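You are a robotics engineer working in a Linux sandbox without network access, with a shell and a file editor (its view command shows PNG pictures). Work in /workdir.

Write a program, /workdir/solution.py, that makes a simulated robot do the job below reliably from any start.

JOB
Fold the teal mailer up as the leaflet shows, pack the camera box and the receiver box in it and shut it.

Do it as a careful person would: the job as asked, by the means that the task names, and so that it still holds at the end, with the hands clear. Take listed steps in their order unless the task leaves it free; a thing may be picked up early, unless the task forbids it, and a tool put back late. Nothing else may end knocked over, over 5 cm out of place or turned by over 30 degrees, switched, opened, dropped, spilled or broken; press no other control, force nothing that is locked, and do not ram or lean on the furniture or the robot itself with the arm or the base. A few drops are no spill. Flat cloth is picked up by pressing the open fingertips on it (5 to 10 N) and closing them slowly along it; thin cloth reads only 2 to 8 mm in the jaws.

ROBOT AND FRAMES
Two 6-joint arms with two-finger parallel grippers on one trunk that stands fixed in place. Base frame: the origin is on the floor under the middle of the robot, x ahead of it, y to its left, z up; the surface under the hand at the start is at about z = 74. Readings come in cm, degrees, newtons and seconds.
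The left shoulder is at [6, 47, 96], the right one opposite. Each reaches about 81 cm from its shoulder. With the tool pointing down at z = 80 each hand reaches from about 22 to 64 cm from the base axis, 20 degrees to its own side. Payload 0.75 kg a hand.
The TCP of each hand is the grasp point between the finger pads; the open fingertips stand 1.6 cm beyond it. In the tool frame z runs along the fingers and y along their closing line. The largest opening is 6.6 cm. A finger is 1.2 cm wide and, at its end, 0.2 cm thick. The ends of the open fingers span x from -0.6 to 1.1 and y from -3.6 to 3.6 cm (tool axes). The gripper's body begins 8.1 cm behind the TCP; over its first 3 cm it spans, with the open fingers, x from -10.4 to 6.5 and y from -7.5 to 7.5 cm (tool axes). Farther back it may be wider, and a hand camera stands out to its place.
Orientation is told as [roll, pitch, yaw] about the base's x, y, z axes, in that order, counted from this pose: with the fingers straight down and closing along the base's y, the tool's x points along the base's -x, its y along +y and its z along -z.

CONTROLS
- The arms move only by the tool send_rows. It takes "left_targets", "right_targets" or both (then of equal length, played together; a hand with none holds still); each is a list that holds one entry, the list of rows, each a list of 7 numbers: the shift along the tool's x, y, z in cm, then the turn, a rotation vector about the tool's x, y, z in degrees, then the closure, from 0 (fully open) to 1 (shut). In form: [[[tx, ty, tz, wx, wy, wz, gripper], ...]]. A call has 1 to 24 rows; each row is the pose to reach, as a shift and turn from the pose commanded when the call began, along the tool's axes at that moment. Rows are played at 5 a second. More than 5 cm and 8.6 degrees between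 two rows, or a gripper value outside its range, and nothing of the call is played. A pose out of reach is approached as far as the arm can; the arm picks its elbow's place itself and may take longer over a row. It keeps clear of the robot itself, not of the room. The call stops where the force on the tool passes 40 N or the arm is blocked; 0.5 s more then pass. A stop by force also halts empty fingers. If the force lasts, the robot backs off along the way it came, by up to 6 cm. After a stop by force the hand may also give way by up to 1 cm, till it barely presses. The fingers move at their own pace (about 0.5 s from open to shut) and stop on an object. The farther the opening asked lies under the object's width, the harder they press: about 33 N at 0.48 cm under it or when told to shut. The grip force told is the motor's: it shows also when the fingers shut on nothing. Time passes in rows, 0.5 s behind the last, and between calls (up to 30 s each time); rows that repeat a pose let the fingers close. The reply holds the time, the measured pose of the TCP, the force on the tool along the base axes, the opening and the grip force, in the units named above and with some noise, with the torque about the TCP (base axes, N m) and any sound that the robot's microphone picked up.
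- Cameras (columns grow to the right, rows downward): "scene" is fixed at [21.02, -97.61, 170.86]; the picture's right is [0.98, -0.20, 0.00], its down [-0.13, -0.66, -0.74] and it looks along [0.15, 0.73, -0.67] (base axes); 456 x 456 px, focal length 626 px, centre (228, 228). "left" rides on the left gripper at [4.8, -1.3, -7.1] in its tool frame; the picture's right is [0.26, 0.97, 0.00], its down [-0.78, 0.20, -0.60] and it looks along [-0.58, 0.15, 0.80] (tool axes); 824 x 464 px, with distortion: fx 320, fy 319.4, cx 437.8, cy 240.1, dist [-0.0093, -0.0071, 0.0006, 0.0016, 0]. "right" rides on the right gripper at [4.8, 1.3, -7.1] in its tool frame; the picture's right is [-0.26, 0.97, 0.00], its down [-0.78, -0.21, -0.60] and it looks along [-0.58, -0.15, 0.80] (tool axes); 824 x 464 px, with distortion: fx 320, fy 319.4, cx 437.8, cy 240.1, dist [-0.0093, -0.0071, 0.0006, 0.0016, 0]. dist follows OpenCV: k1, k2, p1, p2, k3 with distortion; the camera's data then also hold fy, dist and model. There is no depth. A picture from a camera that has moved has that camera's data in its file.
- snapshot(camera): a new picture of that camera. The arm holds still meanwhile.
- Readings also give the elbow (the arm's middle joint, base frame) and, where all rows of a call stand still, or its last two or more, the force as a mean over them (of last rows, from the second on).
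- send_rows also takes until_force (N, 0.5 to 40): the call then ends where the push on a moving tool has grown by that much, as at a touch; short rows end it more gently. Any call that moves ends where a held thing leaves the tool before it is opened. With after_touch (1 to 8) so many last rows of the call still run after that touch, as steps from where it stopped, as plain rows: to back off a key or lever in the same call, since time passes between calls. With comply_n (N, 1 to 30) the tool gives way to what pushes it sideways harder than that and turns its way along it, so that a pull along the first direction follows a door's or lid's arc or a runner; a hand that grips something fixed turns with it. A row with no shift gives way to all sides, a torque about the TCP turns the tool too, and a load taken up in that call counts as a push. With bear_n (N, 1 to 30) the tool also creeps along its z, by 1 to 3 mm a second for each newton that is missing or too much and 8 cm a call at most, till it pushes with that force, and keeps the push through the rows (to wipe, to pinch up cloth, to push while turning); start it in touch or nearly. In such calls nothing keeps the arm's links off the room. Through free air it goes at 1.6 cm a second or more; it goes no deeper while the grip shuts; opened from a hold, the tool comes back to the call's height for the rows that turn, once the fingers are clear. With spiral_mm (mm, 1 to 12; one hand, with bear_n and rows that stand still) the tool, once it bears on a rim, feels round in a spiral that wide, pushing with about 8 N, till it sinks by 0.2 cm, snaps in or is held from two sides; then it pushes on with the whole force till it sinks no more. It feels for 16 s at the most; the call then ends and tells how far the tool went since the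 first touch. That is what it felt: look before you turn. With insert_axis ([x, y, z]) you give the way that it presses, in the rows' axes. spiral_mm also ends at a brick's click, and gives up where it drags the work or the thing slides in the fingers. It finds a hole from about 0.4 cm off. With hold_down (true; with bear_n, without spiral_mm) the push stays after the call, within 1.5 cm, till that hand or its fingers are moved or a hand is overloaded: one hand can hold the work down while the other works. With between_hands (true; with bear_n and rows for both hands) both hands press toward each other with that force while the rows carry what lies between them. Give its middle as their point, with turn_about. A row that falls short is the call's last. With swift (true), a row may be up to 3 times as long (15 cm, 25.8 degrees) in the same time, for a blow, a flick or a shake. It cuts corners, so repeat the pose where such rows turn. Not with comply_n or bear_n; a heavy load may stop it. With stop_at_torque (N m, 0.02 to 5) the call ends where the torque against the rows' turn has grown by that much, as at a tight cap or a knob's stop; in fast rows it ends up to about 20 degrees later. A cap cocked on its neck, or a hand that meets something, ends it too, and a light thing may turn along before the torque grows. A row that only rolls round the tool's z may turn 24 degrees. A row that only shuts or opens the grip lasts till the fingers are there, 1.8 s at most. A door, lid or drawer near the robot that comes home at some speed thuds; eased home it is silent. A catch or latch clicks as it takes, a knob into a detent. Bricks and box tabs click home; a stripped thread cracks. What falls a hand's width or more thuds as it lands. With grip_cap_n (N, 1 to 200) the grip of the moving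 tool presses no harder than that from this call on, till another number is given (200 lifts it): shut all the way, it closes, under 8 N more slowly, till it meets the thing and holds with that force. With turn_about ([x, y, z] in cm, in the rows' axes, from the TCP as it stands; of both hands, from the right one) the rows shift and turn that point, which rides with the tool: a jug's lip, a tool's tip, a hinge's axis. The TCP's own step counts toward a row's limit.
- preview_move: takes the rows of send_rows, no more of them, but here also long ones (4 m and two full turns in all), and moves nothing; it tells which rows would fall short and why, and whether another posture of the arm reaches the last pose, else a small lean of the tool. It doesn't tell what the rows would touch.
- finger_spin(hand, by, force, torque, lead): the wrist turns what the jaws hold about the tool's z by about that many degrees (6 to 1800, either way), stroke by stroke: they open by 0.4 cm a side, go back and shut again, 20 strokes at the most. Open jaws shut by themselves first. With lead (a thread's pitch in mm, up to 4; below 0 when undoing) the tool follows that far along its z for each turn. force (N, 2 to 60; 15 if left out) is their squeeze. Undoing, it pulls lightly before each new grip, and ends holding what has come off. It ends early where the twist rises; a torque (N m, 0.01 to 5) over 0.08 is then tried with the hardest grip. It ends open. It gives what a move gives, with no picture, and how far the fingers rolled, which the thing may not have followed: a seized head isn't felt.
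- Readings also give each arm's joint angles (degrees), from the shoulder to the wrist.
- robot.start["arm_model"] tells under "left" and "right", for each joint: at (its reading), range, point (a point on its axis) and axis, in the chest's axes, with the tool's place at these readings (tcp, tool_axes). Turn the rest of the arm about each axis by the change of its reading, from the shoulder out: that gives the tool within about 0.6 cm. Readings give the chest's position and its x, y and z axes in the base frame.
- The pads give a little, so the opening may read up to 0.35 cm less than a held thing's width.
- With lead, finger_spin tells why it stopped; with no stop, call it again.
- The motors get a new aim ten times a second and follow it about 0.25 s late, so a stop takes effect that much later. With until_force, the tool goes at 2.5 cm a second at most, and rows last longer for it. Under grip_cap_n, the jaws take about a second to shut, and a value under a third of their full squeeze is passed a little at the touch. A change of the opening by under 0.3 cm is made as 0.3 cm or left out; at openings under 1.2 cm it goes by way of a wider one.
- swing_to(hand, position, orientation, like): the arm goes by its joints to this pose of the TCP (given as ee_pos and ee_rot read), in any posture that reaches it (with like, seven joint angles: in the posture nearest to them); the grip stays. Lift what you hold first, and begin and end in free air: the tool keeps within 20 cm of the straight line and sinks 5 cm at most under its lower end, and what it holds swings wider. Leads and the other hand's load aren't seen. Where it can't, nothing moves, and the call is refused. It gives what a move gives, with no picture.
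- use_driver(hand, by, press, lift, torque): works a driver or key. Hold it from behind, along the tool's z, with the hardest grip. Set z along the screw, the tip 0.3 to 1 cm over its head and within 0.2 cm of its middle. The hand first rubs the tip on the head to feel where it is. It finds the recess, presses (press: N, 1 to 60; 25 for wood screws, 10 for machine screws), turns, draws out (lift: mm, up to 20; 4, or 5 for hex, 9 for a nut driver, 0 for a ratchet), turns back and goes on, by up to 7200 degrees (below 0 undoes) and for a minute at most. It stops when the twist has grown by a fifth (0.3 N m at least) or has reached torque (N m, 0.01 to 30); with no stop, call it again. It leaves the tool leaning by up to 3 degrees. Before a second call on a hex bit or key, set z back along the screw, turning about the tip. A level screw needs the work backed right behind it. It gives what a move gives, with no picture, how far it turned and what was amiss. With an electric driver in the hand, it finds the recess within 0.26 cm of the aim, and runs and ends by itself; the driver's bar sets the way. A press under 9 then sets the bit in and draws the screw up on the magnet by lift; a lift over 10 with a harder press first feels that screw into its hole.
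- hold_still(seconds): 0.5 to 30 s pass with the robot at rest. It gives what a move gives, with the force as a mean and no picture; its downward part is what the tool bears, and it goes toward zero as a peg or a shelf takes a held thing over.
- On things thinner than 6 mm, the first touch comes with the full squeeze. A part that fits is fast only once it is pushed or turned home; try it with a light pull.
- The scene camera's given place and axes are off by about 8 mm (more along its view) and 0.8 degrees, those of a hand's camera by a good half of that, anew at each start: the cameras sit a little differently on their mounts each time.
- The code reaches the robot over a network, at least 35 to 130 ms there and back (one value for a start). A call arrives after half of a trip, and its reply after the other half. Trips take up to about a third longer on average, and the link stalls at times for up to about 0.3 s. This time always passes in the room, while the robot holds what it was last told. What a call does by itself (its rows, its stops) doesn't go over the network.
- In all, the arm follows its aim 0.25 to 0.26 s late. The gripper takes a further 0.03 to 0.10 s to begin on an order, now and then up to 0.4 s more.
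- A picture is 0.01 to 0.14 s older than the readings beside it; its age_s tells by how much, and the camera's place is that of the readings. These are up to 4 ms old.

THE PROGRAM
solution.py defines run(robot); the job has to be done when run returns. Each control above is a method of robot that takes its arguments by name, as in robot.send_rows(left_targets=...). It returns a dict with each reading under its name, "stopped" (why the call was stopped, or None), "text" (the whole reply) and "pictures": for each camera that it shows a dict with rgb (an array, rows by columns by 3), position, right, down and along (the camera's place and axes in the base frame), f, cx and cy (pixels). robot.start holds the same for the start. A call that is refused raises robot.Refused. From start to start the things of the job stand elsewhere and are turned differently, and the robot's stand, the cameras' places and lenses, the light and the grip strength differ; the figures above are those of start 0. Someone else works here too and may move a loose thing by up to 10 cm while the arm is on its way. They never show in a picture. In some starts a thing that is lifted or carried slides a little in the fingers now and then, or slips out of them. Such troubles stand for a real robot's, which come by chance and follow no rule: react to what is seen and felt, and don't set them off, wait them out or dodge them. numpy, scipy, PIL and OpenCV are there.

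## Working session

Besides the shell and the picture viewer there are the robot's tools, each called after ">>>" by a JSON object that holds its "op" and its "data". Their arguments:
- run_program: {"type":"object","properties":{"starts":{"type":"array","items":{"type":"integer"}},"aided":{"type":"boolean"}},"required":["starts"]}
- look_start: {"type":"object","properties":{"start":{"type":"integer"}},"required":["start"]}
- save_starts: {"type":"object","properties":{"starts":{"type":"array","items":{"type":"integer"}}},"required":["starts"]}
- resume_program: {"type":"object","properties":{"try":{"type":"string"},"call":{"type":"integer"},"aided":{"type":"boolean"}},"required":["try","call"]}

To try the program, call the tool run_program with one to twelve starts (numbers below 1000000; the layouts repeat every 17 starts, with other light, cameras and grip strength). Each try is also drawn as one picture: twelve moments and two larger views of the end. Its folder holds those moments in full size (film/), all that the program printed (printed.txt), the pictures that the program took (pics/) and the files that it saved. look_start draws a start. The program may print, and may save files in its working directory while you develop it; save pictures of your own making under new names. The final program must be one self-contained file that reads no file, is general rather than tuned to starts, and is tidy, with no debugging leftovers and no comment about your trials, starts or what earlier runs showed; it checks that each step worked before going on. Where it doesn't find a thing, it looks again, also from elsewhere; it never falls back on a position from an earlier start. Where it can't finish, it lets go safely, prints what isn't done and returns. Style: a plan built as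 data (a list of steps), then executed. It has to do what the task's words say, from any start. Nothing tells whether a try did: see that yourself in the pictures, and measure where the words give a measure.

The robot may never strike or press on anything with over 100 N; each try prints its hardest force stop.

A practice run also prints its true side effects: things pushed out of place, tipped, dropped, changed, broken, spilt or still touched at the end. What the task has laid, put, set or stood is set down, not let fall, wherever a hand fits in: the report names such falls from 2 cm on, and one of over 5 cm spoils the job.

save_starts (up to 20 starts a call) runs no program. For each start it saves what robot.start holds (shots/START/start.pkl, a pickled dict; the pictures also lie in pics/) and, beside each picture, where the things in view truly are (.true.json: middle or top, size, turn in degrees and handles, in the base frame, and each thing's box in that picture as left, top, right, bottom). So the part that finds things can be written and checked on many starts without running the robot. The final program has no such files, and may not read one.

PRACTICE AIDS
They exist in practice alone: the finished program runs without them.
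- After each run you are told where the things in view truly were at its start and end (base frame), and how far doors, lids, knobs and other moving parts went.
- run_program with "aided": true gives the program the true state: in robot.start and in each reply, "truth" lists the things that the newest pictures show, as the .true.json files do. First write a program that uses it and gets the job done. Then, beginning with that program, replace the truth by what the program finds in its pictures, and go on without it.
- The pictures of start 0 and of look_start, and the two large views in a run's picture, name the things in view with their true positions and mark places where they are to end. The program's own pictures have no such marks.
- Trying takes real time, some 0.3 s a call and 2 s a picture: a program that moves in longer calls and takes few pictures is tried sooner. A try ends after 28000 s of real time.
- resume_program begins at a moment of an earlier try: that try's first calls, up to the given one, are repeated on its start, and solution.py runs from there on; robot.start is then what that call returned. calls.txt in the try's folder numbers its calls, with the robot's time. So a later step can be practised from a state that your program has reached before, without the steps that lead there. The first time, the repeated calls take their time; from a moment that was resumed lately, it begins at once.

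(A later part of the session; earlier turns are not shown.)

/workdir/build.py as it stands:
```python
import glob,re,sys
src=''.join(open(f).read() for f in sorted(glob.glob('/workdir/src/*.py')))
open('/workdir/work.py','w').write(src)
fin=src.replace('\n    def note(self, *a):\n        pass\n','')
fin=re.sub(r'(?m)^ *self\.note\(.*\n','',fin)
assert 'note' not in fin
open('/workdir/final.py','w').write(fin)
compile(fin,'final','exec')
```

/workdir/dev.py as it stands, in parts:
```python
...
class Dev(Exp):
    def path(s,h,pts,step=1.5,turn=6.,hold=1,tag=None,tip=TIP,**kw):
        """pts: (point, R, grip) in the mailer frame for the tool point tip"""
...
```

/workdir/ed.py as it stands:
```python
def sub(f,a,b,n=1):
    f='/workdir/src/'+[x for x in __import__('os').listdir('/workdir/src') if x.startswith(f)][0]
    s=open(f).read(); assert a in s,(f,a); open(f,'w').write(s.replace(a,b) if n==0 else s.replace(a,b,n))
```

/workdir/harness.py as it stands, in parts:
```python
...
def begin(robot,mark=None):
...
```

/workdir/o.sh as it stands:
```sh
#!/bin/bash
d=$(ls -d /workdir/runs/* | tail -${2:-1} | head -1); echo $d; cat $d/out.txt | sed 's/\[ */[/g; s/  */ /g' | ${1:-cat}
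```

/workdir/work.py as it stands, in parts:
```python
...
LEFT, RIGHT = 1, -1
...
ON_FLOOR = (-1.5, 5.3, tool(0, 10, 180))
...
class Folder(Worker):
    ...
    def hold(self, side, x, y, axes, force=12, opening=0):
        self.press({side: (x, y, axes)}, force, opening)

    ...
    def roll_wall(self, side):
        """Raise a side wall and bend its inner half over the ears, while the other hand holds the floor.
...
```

```bash
cd /workdir; ./o.sh | head -24
```

```text
/workdir/runs/111_start31
## 12 roll the right wall over its ears
322 grip l tip[-5.7 4.2 3.9] e[-0.1 0.2 -0.1] F[0 0 5] w0.20/25 F=89
324 shifted l tip[-5.9 4.2 10.9] e[-0.2 0.2 -0.1] F[1 -1 -5] w2.99/0 M=(37.9,-0.1,74.1,0.0,0)
328 look [37.4 -0.1 -0.4] d [-0.5 0. -0.4] n 454 s [0. 0.] F=88/89 B=88/88 LFe=93/90 LBe=89/90 Lo=90/90 Lt=91/90 Li=90/89 RFe=84/85 RBe=91/86 0.3s
340 at r tip[-1.5 22.5 0.2] e[0. 0.1 0. ] F[-5 16 2] w6.60/1 
342 arc r tip[-1.5 18.9 6.1] e[-0. 0.7 -0.4] F[-5 8 6] w6.60/0 Rt=14 Ri=50 M=(37.9,0.0,74.1,0.0,0)
350 off r tip[-1.4 23.2 0.8] e[0.1 0. 0.2] F[1 0 -5] w6.60/0 Rt=2 Ri=21
351 under r tip[-1.4 21.6 1.1] e[0.1 0. 0.3] F[-3 3 1] w6.60/0 
352 lift r tip[-1.6 21.4 1.6] e[-0.1 0.1 -0.2] F[-1 1 -5] w6.60/0 
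353 lift r tip[-2.1 20.6 2.8] e[-0.1 0.2 -0.3] F[5 -1 -5] w6.60/0 Ro=3 Rt=4 Ri=23
354 lift r tip[-2.6 19.4 4. ] e[-0.1 0.2 -0.2] F[4 0 -6] w6.60/0 Ro=7 Rt=6 Ri=29
355 lift r tip[-2. 18. 2.9] e[-0. 0.3 -0.2] F[-3 3 2] w6.60/0 Rt=7 Ri=30
356 bend r tip[-2.8 16.9 5.2] e[0.1 0.2 -0. ] F[6 0 -6] w6.60/0 Ro=22 Rt=8 Ri=32
357 bend r tip[-3.7 14.5 7. ] e[0. 0. -0.1] F[6 -2 -4] w6.60/0 Ro=43 Rt=10 Ri=34
358 bend r tip[-4. 11.5 8.3] e[-0.2 -0.1 0. ] F[1 1 -4] w6.60/0 RBe=87 Ro=67 Rt=8 Ri=31 RFe=88
359 bend r tip[-4. 9. 8.4] e[-0.2 -0. 0. ] F[-3 5 2] w6.60/0 RBe=89 Ro=86 Rt=7 Ri=29 RFe=89
360 bend r tip[-4.1 8.4 8. ] e[-0.3 0. -0.2] F[-3 7 6] w6.56/0 RBe=90 Ro=90 Rt=13 Ri=35 RFe=90
361 bend r tip[-4.1 7.8 7.5] e[-0.3 0.1 -0.3] F[-4 6 9] w6.53/0 Rt=40 Ri=42
362 bend r tip[-4. 7.4 7.1] e[-0.2 0.2 -0.5] F[-3 5 6] w6.53/0 Rt=57
363 bend r tip[-3.9 6.7 6.9] e[-0.2 0.3 -0.4] F[-3 4 6] w6.54/0 Rt=61 Ri=40
364 shut r tip[-4. 6.7 6.9] e[-0.2 0.3 -0.4] F[1 -1 5] w0.00/19 RBe=88 Ro=80 Ri=44 RFe=89
366 over l tip[-0.5 -5.1 6.4] e[-0.1 0.1 0. ] F[0 -1 2] w0.00/20 Ro=79 Rt=63 M=(37.9,-0.1,74.1,0.0,0)
372 back r tip[-1.3 9. 6.1] e[-0.1 0.2 -0.2] F[1 1 -5] w4.62/0 RBe=89 Ro=88 Rt=64 Ri=40 F=90 M=(38.0,0.1,74.1,-1.0,0)
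```

```bash
cd /workdir; cat > solution.py <<'E'
import sys; sys.path.insert(0,'/workdir')
from harness import *
@guarded
def run(robot):
    work.HOOKA=54
    j=begin(robot,'103_start31:s11'); j.hold(LEFT,*ON_FLOOR); j.roll_wall(RIGHT)
E
```

```text
(no output)
```

>>> {"op": "resume_program", "data": {"try": "103_start31", "call": 317, "aided": true}}

```text
start 31: the program ran to its end; ended at 762 s after 34 calls; force stops 0; side effects: parcel is still touched; parcel right inner is still touched; picture: runs/112_start31/film.png
truly, at the start (base frame, cm): teal mailer middle [31.6, 2.2, 74.1], turned -128.0 degrees; camera box middle [36.0, 37.3, 75.0], turned 158.0 degrees; teal mailer inside top [31.9, 1.9, 74.3], turned -128.0 degrees; receiver box middle [36.6, -32.0, 74.9], turned -101.0 degrees; teal mailer left front ear middle [31.9, 16.6, 74.1], turned to -0.0 degrees (shut 90.0, open 0.0); teal mailer right back ear middle [31.4, -12.2, 74.1], turned to 0.0 degrees (shut 90.0, open 0.0); teal mailer left wall top middle [41.5, 14.8, 74.1], turned to 0.0 degrees (shut 90.0, open 0.0); teal mailer left inner wall middle [43.6, 17.5, 74.1], turned to 0.0 degrees (shut 90.0, open 0.0); teal mailer left outer wall middle [39.3, 12.0, 74.1], turned to -0.0 degrees (shut 90.0, open 0.0); teal mailer right lid wing middle [38.9, -16.9, 74.1], turned to 0.0 degrees (shut 90.0, open 0.0); teal mailer back wall middle [38.6, -3.2, 74.1], turned to -0.0 degrees (shut 90.0, open 0.0); teal mailer right outer wall middle [23.9, -7.7, 74.1], turned to -0.0 degrees (shut 90.0, open 0.0); teal mailer right wall top middle [21.8, -10.4, 74.1], turned to 0.0 degrees (shut 90.0, open 0.0); teal mailer lid middle [45.4, -8.6, 74.1], turned to -0.0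 degrees (shut 90.0, open 0.0); teal mailer right inner wall middle [19.7, -13.1, 74.1], turned to 0.0 degrees (shut 90.0, open 0.0); teal mailer left back ear middle [45.5, 5.9, 74.1], turned to 0.0 degrees (shut 90.0, open 0.0)
truly, at the end (base frame, cm): teal mailer middle [36.8, 0.4, 74.1], turned -97.0 degrees; camera box middle [36.4, 43.0, 75.0], turned -178.0 degrees; teal mailer inside top [37.2, 0.4, 74.3], turned -97.0 degrees; receiver box middle [36.0, -43.0, 74.9], turned 180.0 degrees; teal mailer left inner wall middle [37.9, 9.0, 77.3], turned to 88.9 degrees (shut 90.0, open 0.0); teal mailer left front ear middle [34.7, 9.8, 77.2], turned to 89.5 degrees (shut 90.0, open 0.0); teal mailer left outer wall middle [38.0, 9.7, 77.3], turned to 89.5 degrees (shut 90.0, open 0.0); teal mailer right front ear middle [32.4, -8.1, 77.2], turned to 88.8 degrees (shut 90.0, open 0.0); teal mailer right wall top middle [35.5, -9.3, 80.5], turned to 72.7 degrees (shut 90.0, open 0.0); teal mailer right inner wall middle [36.0, -5.9, 80.5], turned to 28.5 degrees (shut 90.0, open 0.0); teal mailer left wall top middle [37.9, 9.4, 80.4], turned to 90.4 degrees (shut 90.0, open 0.0); teal mailer left back ear middle [41.1, 9.0, 77.2], turned to 89.5 degrees (shut 90.0, open 0.0); teal mailer front wall middle [31.1, 1.2, 77.3], turned to 88.3 degrees (shut 90.0, open 0.0); teal mailer right outer wall middle [35.6, -9.2, 77.3], turned to 82.4 degrees (shut 90.0, open 0.0); teal mailer right back ear middle [38.9, -8.9, 77.2], turned to 88.7 degrees (shut 90.0, open 0.0); teal mailer back wall middle [42.5, -0.3, 77.3], turned to 88.0 degrees (shut 90.0, open 0.0)
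truly, parts that move: teal mailer left front ear turns from 90 (shut) to 0 (open) degrees: -0 at the start, -0 to 89.5 on the way, 89.5 at the end; teal mailer right back ear turns from 90 (shut) to 0 (open) degrees: 0 at the start, 0 to 90.1 on the way, 88.7 at the end; teal mailer left wall top turns from 90 (shut) to 0 (open) degrees: 0 at the start, 0 to 90.5 on the way, 90.4 at the end; teal mailer left inner wall turns from 90 (shut) to 0 (open) degrees: 0 at the start, 0 to 88.9 on the way, 88.9 at the end; teal mailer left outer wall turns from 90 (shut) to 0 (open) degrees: -0 at the start, -0 to 89.5 on the way, 89.5 at the end; teal mailer right lid wing turns from 90 (shut) to 0 (open) degrees: 0 at the start, 0 to 0.1 on the way, 0.1 at the end; teal mailer back wall turns from 90 (shut) to 0 (open) degrees: -0 at the start, -0 to 88 on the way, 88 at the end; teal mailer right outer wall turns from 90 (shut) to 0 (open) degrees: -0 at the start, -0 to 90.4 on the way, 82.4 at the end
```

```bash
cd /workdir; ./o.sh | head -24; cat src/f_pack.py src/g_shut.py
```

```text
/workdir/runs/112_start31
328 at r tip[-1.7 22.5 0.1] e[-0.2 0. -0. ] F[-5 17 1] w6.60/0 
329 arc r tip[-1.7 20.1 5.4] e[-0.2 0.4 -0.3] F[-1 5 -2] w6.60/0 Rt=16 Ri=37 M=(36.8,0.5,74.1,-7.0,0)
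337 off r tip[-1.7 23.3 0.6] e[-0.2 0.1 -0. ] F[-1 0 -4] w6.60/0 Rt=1 Ri=13
338 under r tip[-1.4 21.8 0.9] e[0.1 0.2 0.1] F[-3 2 2] w6.60/0 
339 lift r tip[-1.6 21.4 1.7] e[-0.1 0.2 -0.1] F[-1 0 -5] w6.60/0 Ro=2 Rt=3 Ri=14
340 lift r tip[-2.1 20.7 3. ] e[-0.1 0.2 -0.1] F[3 -2 -4] w6.60/0 Ro=6 Rt=5 Ri=17
341 lift r tip[-2.6 19.5 4.1] e[-0.1 0.3 -0.2] F[5 -2 -5] w6.60/0 Ro=9 Rt=8 Ri=22 M=(36.8,0.4,74.1,-7.0,0)
342 lift r tip[-2.1 18. 3. ] e[-0.1 0.4 -0.2] F[-3 5 2] w6.60/0 Ro=10
343 bend r tip[-2.8 16.8 5.1] e[0.1 0.2 -0.1] F[5 -2 -5] w6.60/0 Ro=26 Ri=21
344 bend r tip[-3.7 14.6 7.1] e[0.1 0.2 -0.1] F[2 2 -5] w6.60/0 Ro=46
345 bend r tip[-3.8 11.5 8.5] e[-0.1 -0. 0.2] F[-2 4 -1] w6.60/0 RBe=87 Ro=68 RFe=87
346 bend r tip[-4. 9. 8.4] e[-0.2 0. -0.1] F[-2 5 2] w6.60/0 RBe=89 Ro=87 Rt=7 Ri=19 RFe=89
347 bend r tip[-4.1 8.5 8. ] e[-0.3 0.1 -0.1] F[-3 8 7] w6.56/0 RBe=90 Ro=90 Rt=15 Ri=25 RFe=90
348 bend r tip[-4.1 7.9 7.6] e[-0.3 0.1 -0.2] F[-2 7 8] w6.53/0 Rt=42 Ri=28
349 bend r tip[-4. 7.5 7. ] e[-0.2 0.4 -0.5] F[-2 6 7] w6.54/0 Rt=66
350 bend r tip[-3.9 6.8 6.8] e[-0.2 0.4 -0.4] F[-2 5 6] w6.56/0 Rt=72 Ri=26
351 shut r tip[-4. 6.7 6.9] e[-0.2 0.3 -0.4] F[2 0 5] w0.00/18 RBe=89 Ro=82 Rt=73 Ri=28 RFe=89


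# ------------------------------------------------------------------------------------ packing

# A box to pack: the hand on its side, its length, width and height, how far to that side it goes,
# the share of its print that must be seen, and the print on its top as rectangles (x0, x1, y0, y1, brightness against the table, yellowness).
Box = namedtuple("Box", "side size berth sure print")
BOXES = {
    "camera box": Box(LEFT, (5.8, 4.6, 2.0), 2.8, 0.36, [
        (-2.9, 2.9, -2.3, 0.92, 1.0, 0.9), (-2.9, 2.9, 0.92, 2.3, 0.42, 0), (-2.6, 1.1, 1.35, 2.0, 0.75, 0),
        (-2.6, 2.4, -0.25, 0.25, 0.8, 0.75)]),
    "receiver box": Box(RIGHT, (7.2, 4.2, 1.9), 3.0, 0.5, [
        (-3.6, 3.6, -2.1, 0.84, 1.35, 0), (-3.6, 3.6, 0.84, 2.1, 0.42, 0), (-3.2, 1.4, 1.15, 1.75, 0.85, 0),
        (-3.2, 3.0, -0.45, 0.45, 0.9, 0), (-3.2, 2.0, -1.5, -1.1, 1.15, 0)]),
}
SEEK = [(21, 31, 0), (27, 21, -40), (27, 44, 40), (36, 34, 0)]
PARKING = (36, 43, 0)
IN_TRAY = tool(0, 12, 180)


def find_box(view, box, centre, radius, cell=0.2):
    """The place (x, y, yaw) within `radius` of `centre` where the view best shows the box's top,
    and the share of its print that is seen there."""
    def details(image):
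        return cv2.GaussianBlur(image, (0, 0), 0.15 / cell) - cv2.GaussianBlur(image, (0, 0), 1.0 / cell)

    def square(half):
        span = np.arange(-int(half / cell), int(half / cell) + 1) * cell
        return np.stack(np.meshgrid(span, span, [0], indexing="ij"), -1)[:, :, 0]

    x, y, _ = np.moveaxis(square(8), -1, 0)
    pattern = np.zeros((*x.shape, 2), np.float32)
    for x0, x1, y0, y1, brightness, yellowness in box.print:
        pattern[(x0 < x) & (x < x1) & (y0 < y) & (y < y1)] = np.log(brightness), yellowness
    pattern = details(pattern)[np.abs(x[:, 0]) < box.size[0] / 2 + 0.5][:, np.abs(y[0]) < box.size[1] / 2 + 0.5]
    marks = np.dstack([np.log(view.light + 5), view.yellow])
    grid, best = square(radius + 6), (-np.inf, None)
    for yaw in range(0, 180, 4):
        points = grid @ rz(yaw).T + vec(*centre[:2], TABLE + box.size[2])
        seen = details(sample(marks, view.project(points)))
        for turned in (pattern, pattern[::-1, ::-1]):
            scores = 1 - cv2.matchTemplate(seen, turned, cv2.TM_SQDIFF) / (pattern ** 2).sum()
            places = points[len(pattern) // 2:, pattern.shape[1] // 2:][:len(scores), :scores.shape[1]]
            scores[np.linalg.norm(places[..., :2] - centre[:2], axis=2) > radius] = -1
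            if scores.max() > best[0]:
                best = scores.max(), vec(*places[np.unravel_index(scores.argmax(), scores.shape)][:2], yaw)
    return best[1], best[0]


def area_in_tray(view, box, mailer, cell=0.25):
    """How many square centimetres of the box's own colour the view shows within the tray."""
    grid = np.stack(np.meshgrid(np.arange(-5, 5, cell), np.arange(-8, 8, cell), [CARD + box.size[2]]), -1)[:, :, 0]
    pixels = view.project(mailer.to_base(grid))
    light, tint, yellow = (sample(image, pixels) for image in (view.light, view.tint, view.yellow))
    return ((light > 60) & (tint < 0.15 * light) & ((yellow > 0.35) == (box.print[0][5] > 0))).sum() * cell ** 2


def box_grip(place, height, opening=None, push=0):
    """A grip across a box at (x, y, yaw), with the bulk of the hand away from the robot."""
    return goal((*place[:2], TABLE + height), tool(180 + wrap(place[2], 180), 12, 180), opening, push=-push * EZ)


class Packer(Folder):
    carried = ()

    def hover(self, box, place, height):
        arm, over = self.arms[box.side], box_grip(place, height)
        self.body.sweep({arm: arm.solve(over.point - over.axes @ TIP, over.axes)}, OPEN)

    def see_box(self, box, centre, radius):
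        """The box's place as its hand's camera shows it, or None."""
        self.robot.hold_still(seconds=0.5)
        place, share = find_box(self.hand_view(box.side), box, centre, radius)
        self.note("box %s %.2f" % (place.round(1), share))
        return place if share > box.sure else None

    def find(self, box):
        mirror = vec(1, box.side, box.side)
        for spot in SEEK:
            self.hover(box, mirror * spot, 22)
            place = self.see_box(box, mirror * (35, 30, 0), 26)
            if place is not None:
                return place
        raise Trouble("a box is not in sight")

    def check_hold(self, box):
        if abs(self.arms[box.side].width - box.size[1]) > 0.45:
            raise Trouble("a box is not in the jaws")

    def pick(self, box, place):
        arm = self.arms[box.side]
        for _ in range(4):
            self.hover(box, place, 9)
            expected, place = place, self.see_box(box, place, 11)
            if place is None:
                place = self.find(box)
            elif np.linalg.norm((place - expected)[:2]) < 1.5:
                break
        else:
            raise Trouble("a box does not stay where it was seen")
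        self.body.move({arm: [box_grip(place, 3)]}, dwell=1)
        self.body.settle(arm)
        self.body.move({arm: [box_grip(place, 0.45), box_grip(place, 0.45, box.size[1] - 0.6)]}, step=1, dwell=4)
        self.note("grip", box.side)
        self.check_hold(box)
        self.body.move({arm: [box_grip(place, 2.5)]})

    def park(self, name):
        """Set a box down out of the way of the folding, unless it lies there already."""
        box = BOXES[name]
        arm, place = self.arms[box.side], self.find(box)
        if box.side * place[1] < PARKING[1] - 5:
            self.pick(box, place)
            place = vec(1, box.side, 1) * PARKING
            self.body.move({arm: [box_grip(place, 2.5)]}, dwell=1)
            self.check_hold(box)
            self.body.move({arm: [box_grip(place, 0.45, push=2)]}, step=0.7, dwell=1)
            self.body.move({arm: [box_grip(place, 0.45, OPEN)]}, dwell=3)
            self.body.move({arm: [box_grip(place, 8)]})
        self.rest(box.side)

    def lies_in_tray(self, box):
        self.approach({box.side: goal((-1.5, box.berth, 12), IN_TRAY, OPEN)}, above=0)
        self.robot.hold_still(seconds=0.5)
        area = area_in_tray(self.hand_view(box.side), box, self.mailer)
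        self.note("area %.1f" % area)
        self.go(box.side, goal((-4, 22, 13), IN_TRAY))
        return area > 8

    def pack(self, name):
        box = BOXES[name]
        side, arm = box.side, self.arms[box.side]

        def berth(x, height, opening=None, push=0):
            return goal((x, box.berth, height), IN_TRAY, opening, push=-push * EZ)

        if name in self.carried and self.lies_in_tray(box):
            return self.rest(side)
        self.pick(box, self.find(box))
        self.carried += (name,)
        self.rise(side, by=(0, 0, 3))
        self.approach({side: goal((-2, 26, 5), IN_TRAY)}, above=0.5)
        self.go(side, goal((-1, 18, 5), IN_TRAY), goal((-1, 14, 9), IN_TRAY), berth(-1, 9), berth(0.2, 7.5), dwell=1)
        self.body.settle(arm)
        self.check_hold(box)
        self.go(side, berth(0.2, 2), berth(0.2, 0.75, push=2), step=0.7, dwell=1)
        self.note("down", side)
        self.go(side, berth(0.2, 0.75, box.size[1] + 0.8), dwell=3)
        self.go(side, berth(0, 4), berth(-1.5, 10))
        if not self.lies_in_tray(box):
            raise Trouble("the %s is not seen in the tray" % name)
        self.rest(side)


# ----------------------------------------------------------------------------------- shutting

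LID_HINGE = vec(5.65, 0, 6.45)
ON_RIDGE = goal((0.3, 8.95, 6.65), tool(-108, 26, -108), 0, push=(-1, -3.6, -13))


class Closer(Packer):

    def on_lid(self, lid, along, across=0.0):
        """A point on the lid when it is so far shut, and the lid's axes."""
        self.mailer.folds["lid"] = lid
        axes = ry(-90 - lid)
        return LID_HINGE + axes @ vec(along, across, 0), axes

    def enter_wings(self):
        """Pinch both wings, fold them in, and lead them by the lid into the tray."""
        def pinching(side, lid, angle, opening=0.0, back=0.0, thrust=0.0):
            self.mailer.folds["wing", side] = angle
            point, axes = self.on_lid(lid, 7.15 + 1.05 * side, 8.17)
            wing = axes @ rx(angle)
            hand = wing @ rz(10 - 2 * side) @ tool(180, 90, -90)
            return goal(point + 2.5 * wing[:, 1] - back * hand[:, 2], hand, opening, push=-thrust * axes[:, 0])

        def pinch(*states, **options):
            plans = {LEFT: [], RIGHT: []}
            for state in states:
                for side, goals in plans.items():
                    goals.append(pinching(side, *state))
            self.both(plans, **options)
            self.note("wing %s" % (np.round(state),), LEFT)
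            self.note("", RIGHT)

        folds = self.mailer.folds
        found = folds["lid"], (folds["wing", LEFT] + folds["wing", RIGHT]) / 2
        self.approach({side: pinching(side, *found, 3, 4) for side in self.arms}, above=2)
        pinch((*found, 3), (*found, 0.8), found, step=1, dwell=2)
        self.check_pinch(LEFT, RIGHT)
        pinch(*[(*state, 0, 0, 2) for state in np.linspace(found, (0, 93), 20)[1:]], dwell=2)
        pinch(*[(a, 93, 0, 0, 3) for a in range(3, 59, 3)], dwell=1)
        self.robot.hold_still(seconds=10)
        pinch(*[(a, 91, 0, 0, 2) for a in range(55, 39, -5)], dwell=1)
        pinch((40, 90, 1.2), dwell=2)
        pinch((38, 90, 1.2, 4.5), dwell=1)
        self.rise(LEFT, RIGHT, by=(-2, 8, 0))
        self.note("off")

    def on_tuck(self, lid, angle, reach, across):
        """A point on the tuck flap, and the flap's axes."""
        self.mailer.folds["tuck"] = angle
        point, axes = self.on_lid(lid, 11.05, across)
        tuck = axes @ ry(-angle)
        return point + reach * tuck[:, 0], tuck

    def hold_ridge(self, side):
        """Hold the tray down by the top of a side wall."""
        def near(y, z):
            return goal(ON_RIDGE.point + (0, y, z), ON_RIDGE.axes, 0)

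        self.approach({side: near(3, 2.5)}, above=4)
        self.go(side, near(0.4, 1.2), near(0, 0), ON_RIDGE, step=0.5, dwell=1)
        self.note("ridge", side)

    def crease_tuck(self, side):
        """Pinch the tuck flap from the side and crease it, while the other hand holds the tray."""
        def pinching(lid, angle, opening=0.0, back=0.0, thrust=0.0):
            point, tuck = self.on_tuck(lid, angle, 2.8, 6.5 + back)
            return goal(point, tuck @ tool(-90, 90, 90), opening, push=ry(-90 - lid) @ vec(-thrust, 0, 0))

        found = self.mailer.folds["lid"], self.mailer.folds["tuck"]
        self.approach({side: pinching(*found, 5, 4)}, above=0)
        self.go(side, pinching(*found, 5), pinching(*found, 0.8), pinching(*found), step=1, dwell=2)
        self.note("shut", side)
        self.check_pinch(side)
        self.go(side, *[pinching(lid, a, thrust=2 + a / 30) for lid, a in np.linspace(found, (40, 108), 22)], dwell=1)
        self.note("tuck", side)
        self.note("", -side)
        self.robot.hold_still(seconds=10)
        self.go(side, *[pinching(40, a) for a in range(100, 59, -5)], dwell=1)
        self.note("back", side)
        self.go(side, pinching(40, 60, 1.5), pinching(40, 60, 1.5, 5))
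        self.note("out", side)

    def enter_tuck(self, side):
        """Straddle the lid's front corner: one finger folds the tuck flap under, and the other presses
        the lid down until it is shut."""
        def straddling(lid, angle, gap=0.0, folding=0.0, closing=0.0):
            face, tuck = self.on_tuck(lid, angle, 3.0, -1.5)
            top, axes = self.on_lid(lid, 8.3, -1.5)
            face, top = face - CARD / 2 * tuck[:, 2], top - (CARD / 2 + gap) * axes[:, 2]
            span = top - face
            hand = ry(-np.degrees(np.arctan2(span[2], span[0]))) @ tool(-90, 20, 0)
            return goal((face + top) / 2, hand, np.linalg.norm(span), lowest_tip(hand), folding * tuck[:, 2] + closing * axes[:, 2])

        def pressing(lid, force, lean):
            top, axes = self.on_lid(lid, 8.3, -1.5)
            hand = ry(-lean) @ tool(-90, 20, 0)
            return goal(top - CARD / 2 * axes[:, 2], hand, OPEN, lowest_tip(hand, OPEN / 2), force * axes[:, 2])

        def lead(target, step):
            """The robot takes the two fingers' touch for a hold, and stops where one of them comes off."""
            for _ in range(3):
                with suppress(LostHold):
                    return self.both({side: [target], -side: [ON_RIDGE]}, step=step, dwell=1)
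            raise Trouble("the lid keeps slipping off the fingers")

        first = straddling(43, 58, 2.2)
        self.approach({side: first._replace(point=first.point + 1.5 * EZ)}, above=2)
        for state in ((43, 60, 2.2, 0.5), (44, 75, 1.5, 2), (46, 90, 0.7, 3, 0.5), (48, 105, 0, 4, 1.5), (52, 116, 0, 5, 2.5),
                      (57, 116, 0, 5, 3), (62, 115, 0, 5, 3), (69, 110, 0, 4, 3)):
            lead(straddling(*state), 0.3)
            self.note("push %d %d" % state[:2], side)
            self.note("", -side)
        for state in ((70, 3, 20), (80, 4, 12), (90, 6, 8), (90, 14, 8)):
            lead(pressing(*state), 0.4)
            self.note("press", side)
        self.robot.hold_still(seconds=5)
        self.rise(side)
        self.note("off")
        self.rise(-side, by=(0, 3, 6))
```

```bash
cd /workdir; sed -i 's/HOOKA = 54\n//' src/e_fold.py; python3 - <<'E'
from ed import sub
sub('e','HOOKA = 54\n','')
sub('e','HOOKA','54')
E
python3 build.py; for s in 215 28; do echo == $s; grep -B12 -A8 RETRY runs/110_start$s/out.txt | cut -c1-170; done; echo; grep -B9 -A12 -E 'STOP' runs/110_start234/out.txt | cut -c1-220;  for s in 257 235; do echo == $s; grep -m1 -B6 -A9 RETRY runs/110_start$s/out.txt | cut -c1-170; done
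```

```text
== 215
   moved 69 receiver box [36.7, -42.9, 75.0] -179.0 0
MARK s2 call 72 t=124 
## 3 look at the mailer
76 look [34.7  3.7 31. ] d [-0.8 -0.1 -0. ] n 372 s [0. 0.]  0.2s
MARK s3 call 76 t=127 
## 4 lay the mailer square
83 slid l tip[ 0.1 13.5  0.3] e[-0.2  0.   0. ] F[-8  9 15] w0.00/26 M=(33.2,0.5,74.1,11.0,0)
83 slid r tip[ 0.2 14.   0.2] e[-0.2  0.5 -0.1] F[ 7 -4  6] w0.00/25 
88 look [32.4  0.5 11.1] d [-0.8 -0.   0.1] n 354 s [0. 0.]  0.3s
95 slid l tip[-1.9 13.5  0.4] e[-0.1  0.   0.1] F[-5  3 13] w0.00/24 Rt=1 Lt=1 M=(32.3,0.3,74.2,6.0,0)
95 slid r tip[-1.8 13.8  0.2] e[-0.   0.3 -0.1] F[ 9 -2  6] w0.00/23 
100 look [31.4  0.2  6.2] d [-0.8 -0.1  0.2] n 337 s [0. 0.]  0.4s
RETRY Trouble at 'lay the mailer square': the mailer did not slide to its place.
112 look [31.4  0.2  6.1] d [-0.8 -0.1  0.1] n 336 s [0. 0.]  0.2s
119 slid l tip[-2.2 13.7  0.3] e[-0.2  0.2  0. ] F[-2 -2 18] w0.00/25 M=(31.6,0.1,74.2,3.0,0)
119 slid r tip[-2.1 13.8  0.2] e[-0.2  0.3 -0.1] F[ 8 -5  5] w0.00/24 
124 look [30.7  0.   3.2] d [-0.9 -0.1  0.2] n 325 s [0. 0.]  0.3s
MARK s4 call 124 t=188 
## 5 fold the back wall up
135 at l tip[ 8.  14.   0.1] e[-0.4 -0.1  0. ] F[-3 13  3] w6.60/0 
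136 arc l tip[ 8.  13.1  3.3] e[-0.3  0.4 -0.5] F[-1  6 -2] w6.60/0 LBe=37
== 28
   moved 71 receiver box [36.6, -43.0, 74.9] -178.0 0
MARK s2 call 74 t=125 
## 3 look at the mailer
78 look [34.6  3.7 30.9] d [-0.9 -0.1 -0.1] n 370 s [0. 0.]  0.2s
MARK s3 call 78 t=128 
## 4 lay the mailer square
84 slid l tip[ 0.2 13.6  0.4] e[-0.2  0.1  0.1] F[-9 10 19] w0.00/23 Rt=1 Lt=1 M=(33.4,0.5,74.1,12.0,0)
84 slid r tip[ 0.6 14.   0.2] e[ 0.2  0.5 -0.1] F[ 7 -2  7] w0.00/26 
89 look [32.4  0.4 11.7] d [-1.  -0.1 -0.3] n 352 s [0. 0.]  0.3s
95 slid l tip[-1.7 13.5  0.4] e[0.  0.  0.1] F[-4 -3 10] w0.00/26 M=(32.5,0.4,74.2,7.0,0)
95 slid r tip[-2.2 13.6  0.2] e[-0.5  0.1 -0.1] F[ 7 -4  5] w0.00/26 
100 look [31.5  0.3  6.7] d [-0.9 -0.1 -0.3] n 327 s [0. 0.]  0.3s
RETRY Trouble at 'lay the mailer square': the mailer did not slide to its place.
112 look [31.5  0.3  6.6] d [-0.9 -0.1 -0.4] n 324 s [0. 0.]  0.2s
116 slid l tip[-2.  13.5  0.4] e[-0.  -0.   0.1] F[-4  4 15] w0.00/26 M=(31.8,0.2,74.2,4.0,0)
116 slid r tip[-2.2 13.9  0.2] e[-0.3  0.4 -0.1] F[ 7 -4  4] w0.00/25 
121 look [30.9  0.1  3.9] d [-0.9 -0.1 -0.1] n 324 s [0. 0.]  0.3s
MARK s4 call 121 t=187 
## 5 fold the back wall up
133 at l tip[ 8.  14.   0.1] e[-0.4 -0.1  0.1] F[-5 14  1] w6.60/0 
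134 arc l tip[ 8.1 13.2  3.1] e[-0.3  0.5 -0.6] F[ 0  5 -3] w6.60/0 LBe=35

510 push 43 60 r tip[-1.5 -1.7 14.2] e[ 0.1  0.2 -0. ] F[ 1 -2  4] w6.58/0 Lw=89 Lid=41 T=66 M=(40.7,-0.5,74.1,2.0,0)
510  l tip[0.1 8.9 6.6] e[-0.2 -0.  -0. ] F[-4  9 22] w0.00/20 
511 push 44 75 r tip[-1.8 -1.7 13.5] e[ 0.   0.2 -0. ] F[ 7 -7  0] w5.82/0 Lid=43 T=77
511  l tip[0.1 8.9 6.6] e[-0.2 -0.  -0. ] F[-4  9 22] w0.00/20 
512 push 46 90 r tip[-2.2 -1.7 12.6] e[-0.   0.2  0. ] F[ 5 -9  0] w4.84/1 Lid=46 T=90
512  l tip[0.1 8.9 6.6] e[-0.2 -0.  -0. ] F[-3  8 21] w0.00/19 
513 push 48 105 r tip[-2.4 -1.7 11.8] e[-0.1  0.2 -0. ] F[ 3 -8  1] w3.78/1 Lid=48 T=104 M=(40.8,-0.5,74.1,2.0,0)
513  l tip[0.1 8.9 6.6] e[-0.2 -0.  -0. ] F[-3  7 21] w0.00/20 
   NOTE 514 stopped in row 4 (right hand) : the held thing left the tool; the commanded pose is now the measured one
   STOP 514 stopped in row 4 (right hand): the held thing left the tool; the commanded pose is now the measured one
515 push 52 116 r tip[-2.1 -1.5 11.3] e[0.3 0.4 0.1] F[-2 -1  0] w3.23/1 Lw=88 Lid=52 T=115 M=(41.2,-0.6,74.1,4.0,0)
515  l tip[0.1 8.8 6.7] e[-0.2 -0.1  0. ] F[-1  4 11] w0.00/20 
516 push 57 116 r tip[-2.  -1.7 11.4] e[0.7 0.3 0.9] F[ 2 -7 -1] w3.20/0 Lid=51 T=116
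516  l tip[0.1 8.8 6.7] e[-0.2 -0.1  0. ] F[-1  3 11] w0.00/20 
517 push 62 115 r tip[-2.2 -1.7 10.8] e[0.9 0.2 1.1] F[-2 -1  7] w3.22/1 Lid=55 T=118
517  l tip[0.2 8.8 6.7] e[-0.1 -0.1  0. ] F[-1  3 11] w0.00/20 
518 push 69 110 r tip[-2.6 -1.7  9.9] e[1.  0.2 1.3] F[-1 -1  6] w3.40/3 Lid=60
518  l tip[0.1 8.8 6.7] e[-0.2 -0.1  0. ] F[-1  3 12] w0.00/19 
519 press r tip[-4.8 -1.7  9.3] e[0.4 0.3 0.9] F[-2  8  2] w6.60/0 B=91 Lid=62 T=71 M=(41.1,-0.7,74.1,4.0,0)
520 press r tip[-5.6 -1.8  8. ] e[0.2 0.2 0.5] F[-4  7  4] w6.60/0 Lw=89 Lid=75 T=69 Rw=89
521 press r tip[-5.8 -1.8  6.8] e[0.1 0.2 0.5] F[-8  9  8] w6.58/0 F=91 Lid=85 T=58
522 press r tip[-5.9 -1.8  6.6] e[0.1 0.2 0.3] F[-3  3 16] w6.60/0 Lid=86 T=49
== 257
MARK s13 call 390 t=829 Lo=90 Lt=88 Li=91 Ro=90 Rt=93 Ri=86 LFe=90 RFe=90 LBe=90 RBe=90 F=90 B=89
## 14 pack the camera box
393 box [ 35.9  43.2 176. ] 0.48  
396 box [35.9 43.2  0. ] 0.81  
   moved 397 camera box [29.2, 48.0, 75.0] -1.0 0
401 grip l tip[-3.3 43.3  0.5] e[0.2 0.1 0. ] F[0 0 2] w3.98/0 
RETRY Trouble at 'pack the camera box': a box is not in the jaws.
413 look [39.8  0.   0.6] d [ 0.1 -0.2 -0.4] n 424 s [0.03 0.  ] F=90/90 B=90/89 LFe=90/90 LBe=90/90 Lo=90/90 Lt=90/88 Li=90/91 RFe=90/90 RBe=90/90 Ro=90/90 Rt=90/93 Ri=9
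416 box [32.7 53.8 56. ] 0.18  
419 box [ 36.5  11.1 176. ] 0.20  
422 box [29.6 48.   0. ] 0.76  
425 box [29.8 48.   0. ] 0.78  
429 grip l tip[-9.4 47.9  0.4] e[ 0.2 -0.1 -0. ] F[-3 -2  7] w4.51/26 
   moved 430 camera box [29.1, 48.1, 76.9] -1.0 0
   moved 431 camera box [28.9, 48.1, 80.0] -1.0 1
   moved 432 camera box [37.3, 30.7, 79.8] -155.0 4
== 235
## 1 set the camera box aside
46 box [ 35.6  37.4 160. ] 0.55  
49 box [ 35.4  37.5 156. ] 0.69  
   moved 50 camera box [39.2, 41.9, 75.0] 157.0 0
   moved 54 camera box [39.5, 42.9, 75.0] 158.0 0
54 grip l tip[-18.5  30.1   0.5] e[-0.2 -0.2  0. ] F[ 0 -1  2] w3.97/0 
RETRY Trouble at 'set the camera box aside': a box is not in the jaws.
66 look [ 31.1   2.4 -38. ] d [-0.5  0.2 -0. ] n 311 s [0. 0.]  0.2s
69 box [ 39.2  43.2 160. ] 0.60  
MARK s1 call 70 t=106 
## 2 set the receiver box aside
73 box [ 36.1 -32.   80. ] 0.73  
76 box [ 36.1 -31.8  80. ] 0.63  
80 grip r tip[25.1 23.9  0.5] e[ 0. -0.  0.] F[ 0 -1  4] w4.03/26 
   moved 81 receiver box [36.4, -32.1, 76.8] -101.0 0
   moved 82 receiver box [35.8, -43.2, 76.8] 180.0 1
```

```bash
cd /workdir; grep -A45 '522 press' runs/110_start234/out.txt | grep -v '  l tip' | cut -c1-250; echo; grep -A16 -E 'STOP' runs/110_start237/out.txt | cut -c1-180; grep -A16 'push 48' runs/110_start236/out.txt | cut -c1-180; tail -3 runs/110_start234/calls.txt; grep -n '^51[2-5]' runs/110_start234/calls.txt | cut -c1-300
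```

```text
522 press r tip[-5.9 -1.8  6.6] e[0.1 0.2 0.3] F[-3  3 16] w6.60/0 Lid=86 T=49
524 off  Lid=68 T=55 Rw=88
529 look [40.7 -0.8  3.8] d [-0.4 -0.1 -0.2] n 264 s [0.13 0.08] F=90/91 B=90/91 Lid=90/68 T=90/55 LFe=90/90 LBe=90/90 Lw=90/88 Lo=90/90 Lt=90/93 Li=90/86 RFe=90/90 RBe=90/90 Rw=90/88 Ro=90/90 Rt=90/93 Ri=90/86 0.2s
RETRY Trouble at 'fold the tuck flap in and shut the lid': the lid did not stay shut.
541 look [40.7 -0.8  3.8] d [-0.4 -0.1 -0.2] n 331 s [0. 0.] F=90/91 B=90/91 Lid=70/68 T=52/55 LFe=90/90 LBe=90/90 Lw=92/88 Lo=90/90 Lt=90/93 Li=90/86 RFe=90/90 RBe=90/90 Rw=89/88 Ro=90/90 Rt=90/93 Ri=90/86 1.3s
547 ridge l tip[0.4 9.  6.6] e[ 0.1  0.  -0.1] F[ 5  2 21] w0.00/20 M=(41.1,-0.8,74.1,4.0,0)
552 shut r tip[-7.3  6.4  8.8] e[-0.2 -0.1 -0.1] F[-2  2  3] w0.19/26 Lid=67 T=56 M=(41.5,-0.4,74.1,4.0,0)
553 tuck r tip[-3.2  6.6 11.5] e[-0.3  0.1 -1.1] F[-1 -2 -8] w0.22/25 Lw=88 T=103 M=(41.7,-0.7,74.2,5.0,0)
555 back r tip[-4.2  6.7 14.3] e[-0.   0.2 -0.1] F[ 3  2 -4] w0.20/25 Lid=39 T=63 Rw=87 M=(41.6,-0.8,74.3,5.0,1)
556 out r tip[-4.3 11.4 14.3] e[-0.1 -0.1 -0.1] F[ 4 -2 -6] w1.50/0 Lw=87 B=89 M=(41.6,-0.8,74.1,5.0,0)
560 look [41.5 -0.9  5. ] d [-0.1 -0.1 -0. ] n 194 s [0.] F=90/91 B=90/89 Lid=39/40 T=59/63 LFe=90/90 LBe=90/90 Lw=92/88 Lo=90/90 Lt=90/93 Li=90/86 RFe=90/90 RBe=90/90 Rw=84/87 Ro=90/90 Rt=90/93 Ri=90/86 0.1s
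565 push 43 60 r tip[-1.8 -1.7 14.2] e[-0.2  0.2 -0. ] F[-2  3  3] w6.60/0 Lw=88 Lid=40 T=69
566 push 44 75 r tip[-2.  -1.7 13.3] e[-0.1  0.2 -0.2] F[ 9 -9 -1] w5.83/0 Lw=89 F=90 Lid=43 T=81 Rw=88
567 push 46 90 r tip[-2.2 -1.7 12.4] e[-0.1  0.2 -0.2] F[  7 -10   0] w4.79/1 Lid=45 T=94
568 push 48 105 r tip[-2.2 -1.7 11.8] e[ 0.   0.3 -0.1] F[ 5 -7  0] w3.79/1 Lid=50 T=107 M=(41.6,-0.9,74.1,5.0,0)
569 push 52 116 r tip[-2.5 -1.7 11. ] e[-0.1  0.3 -0.2] F[ 3 -9 -1] w3.29/1 Lid=55 T=116
570 push 57 116 r tip[-2.7 -1.6 10.2] e[ 0.   0.3 -0.3] F[ 3 -8  0] w3.30/1 Lid=61 T=119 M=(41.7,-0.9,74.1,6.0,0)
571 push 62 115 r tip[-3.  -1.6  9.6] e[ 0.2  0.4 -0.2] F[-1 -4  3] w3.28/1 Lid=64
572 push 69 110 r tip[-3.4 -1.5  8.1] e[ 0.2  0.4 -0.5] F[-3 -1  3] w3.54/1 Lid=73 T=115 Rw=89
573 press r tip[-5.6 -1.7  8.1] e[-0.3  0.3 -0.4] F[-4  7  3] w6.60/0 F=89 B=90 Lid=74 T=101
574 press r tip[-6.1 -1.6  6.8] e[-0.3  0.3 -0.7] F[-5  5  2] w6.60/0 Lid=85 T=94
575 press r tip[-6.2 -1.6  5.9] e[-0.3  0.3 -0.4] F[-8  9 12] w6.56/0 Lt=94 Lw=88 B=91 Lid=92 T=88
576 press r tip[-6.2 -1.6  5.9] e[-0.3  0.3 -0.4] F[-2  2 23] w6.54/0 
578 off  
583 look [41.3 -1.   5.6] d [-0.4 -0.1 -0.4] n 364 s [0. 0.] F=90/89 B=90/91 Lid=90/92 T=90/88 LFe=90/90 LBe=90/90 Lw=92/88 Lo=90/90 Lt=90/94 Li=90/86 RFe=90/90 RBe=90/90 Rw=84/89 Ro=90/90 Rt=90/93 Ri=90/87 0.2s
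MARK s18 call 583 t=1157 Lo=90 Lt=94 Li=86 Ro=90 Rt=93 Ri=87 LFe=90 RFe=90 LBe=90 RBe=90 F=89 B=91 Lid=92 T=88 Lw=88 Rw=89

   STOP 492 stopped in row 4 (right hand): the held thing left the tool; the commanded pose is now the measured one
493 push 52 116 r tip[-2.  -1.6 11.8] e[0.4 0.3 0.6] F[ 1 -4 -1] w3.33/1 Lid=48 T=114 M=(41.2,-0.3,74.1,3.0,0)
493  l tip[0.2 9.  6.6] e[-0.1  0.1 -0. ] F[3 1 5] w0.00/26 
494 push 57 116 r tip[-1.9 -1.6 11.6] e[0.9 0.3 1.2] F[ 3 -7  1] w3.30/1 Lid=49 T=116 M=(41.4,-0.3,74.1,4.0,0)
494  l tip[0.1 9.  6.6] e[-0.2  0.1 -0. ] F[2 2 3] w0.00/26 
495 push 62 115 r tip[-2.3 -1.7 10.9] e[0.8 0.3 1.2] F[-3  0  6] w3.30/2 Lid=54
495  l tip[0.1 9.  6.6] e[-0.2  0.1 -0. ] F[1 2 5] w0.00/26 
496 push 69 110 r tip[-2.7 -1.7  9.7] e[0.8 0.3 1. ] F[-2  1  6] w3.46/2 Lid=62 M=(41.4,-0.3,74.1,5.0,0)
496  l tip[0.1 9.  6.6] e[-0.2  0.1 -0. ] F[2 2 5] w0.00/25 
497 press r tip[-4.7 -1.7  9.5] e[0.6 0.2 1. ] F[-2  7  5] w6.59/1 B=91 F=89 Lid=61 T=104 M=(40.9,-0.4,74.1,3.0,0)
498 press r tip[-5.6 -1.9  8.2] e[0.2 0.1 0.7] F[-3  7  4] w6.59/1 Lw=89 Lid=74 T=102 Rw=89
499 press r tip[-5.9 -1.8  6.6] e[0.  0.1 0.3] F[-3  6  4] w6.59/0 Lid=87 T=93
500 press r tip[-6.  -1.7  6. ] e[-0.1  0.3 -0.3] F[ 1 -2 11] w6.59/0 Lt=92 Lid=91 T=88
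502 off  
507 look [40.4 -0.7  2.3] d [-0.5 -0.3 -0.7] n 386 s [0. 0.] F=90/89 B=90/91 Lid=90/91 T=90/88 LFe=90/90 LBe=90/90 Lw=90/89 Lo=90/90 Lt=90/92 Li=90/87 RFe=90/90 RBe=90/90 Rw=90/89 
MARK s18 call 507 t=1058 Lo=90 Lt=92 Li=87 Ro=90 Rt=93 Ri=86 LFe=90 RFe=90 LBe=90 RBe=90 F=89 B=91 Lid=91 T=88 Lw=89 Rw=89
504 push 48 105 r tip[-2.4 -1.7 11.7] e[-0.1  0.2 -0.1] F[ 3 -7  1] w3.79/1 Lid=50 T=103
504  l tip[0.1 9.  6.6] e[-0.2  0.1 -0.1] F[-5  8 20] w0.00/26 
505 push 52 116 r tip[-2.5 -1.7 11.1] e[-0.1  0.2 -0. ] F[ 2 -7  2] w3.29/1 Lid=54 T=114
505  l tip[0.1 9.  6.6] e[-0.2  0.1 -0.1] F[-4  7 20] w0.00/25 
506 push 57 116 r tip[-2.7 -1.7 10.5] e[0.  0.3 0.1] F[ 1 -7  2] w3.29/1 Lid=57 T=115
506  l tip[0.1 9.  6.6] e[-0.2  0.1 -0.1] F[-3  8 21] w0.00/25 
507 push 62 115 r tip[-3.  -1.7  9.7] e[0.1 0.3 0. ] F[-3 -2  7] w3.32/2 Lid=62
507  l tip[0.1 9.  6.6] e[-0.2  0.1 -0.1] F[-3  7 20] w0.00/26 
508 push 69 110 r tip[-3.4 -1.7  8.5] e[ 0.2  0.3 -0.1] F[-1 -2  4] w3.51/4 Lid=69 T=112
508  l tip[0.1 9.  6.6] e[-0.2  0.  -0.1] F[-3  7 21] w0.00/26 
509 press r tip[-4.8 -1.4  8.2] e[ 0.5  0.6 -0.2] F[-1  5  3] w6.59/1 T=103
510 press r tip[-5.5 -1.4  7.1] e[ 0.3  0.6 -0.4] F[-1  5  3] w6.59/1 B=91 Lid=81 T=98 Rw=89 M=(40.0,-0.8,74.1,1.0,0)
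511 press r tip[-5.7 -1.4  6. ] e[ 0.2  0.6 -0.3] F[-4  7  8] w6.57/0 Lt=93 F=89 Lid=91 T=88
512 press r tip[-5.7 -1.4  5.9] e[ 0.2  0.6 -0.4] F[ 0  2 22] w6.57/0 
514 off  Rt=92 Lid=92
519 look [40.5 -0.6  1.3] d [0.4 0.2 0.3] n 408 s [0. 0.] F=90/89 B=90/91 Lid=90/92 T=90/88 LFe=90/90 LBe=90/90 Lw=90/88 Lo=90/90 Lt=90/93 Li=90/87 RFe=90/90 RBe=90/90 Rw=90/89 Ro=
MARK s18 call 519 t=1054 Lo=90 Lt=93 Li=87 Ro=90 Rt=92 Ri=87 LFe=90 RFe=90 LBe=90 RBe=90 F=89 B=91 Lid=92 T=88 Lw=88 Rw=89
581 1156.7 s hold_still
582 1156.7 s snapshot
583 1156.8 s snapshot
512:512 1030.2 s send_rows
513:513 1031.6 s send_rows
514:514 1033.2 s send_rows
515:515 1034.7 s send_rows
```

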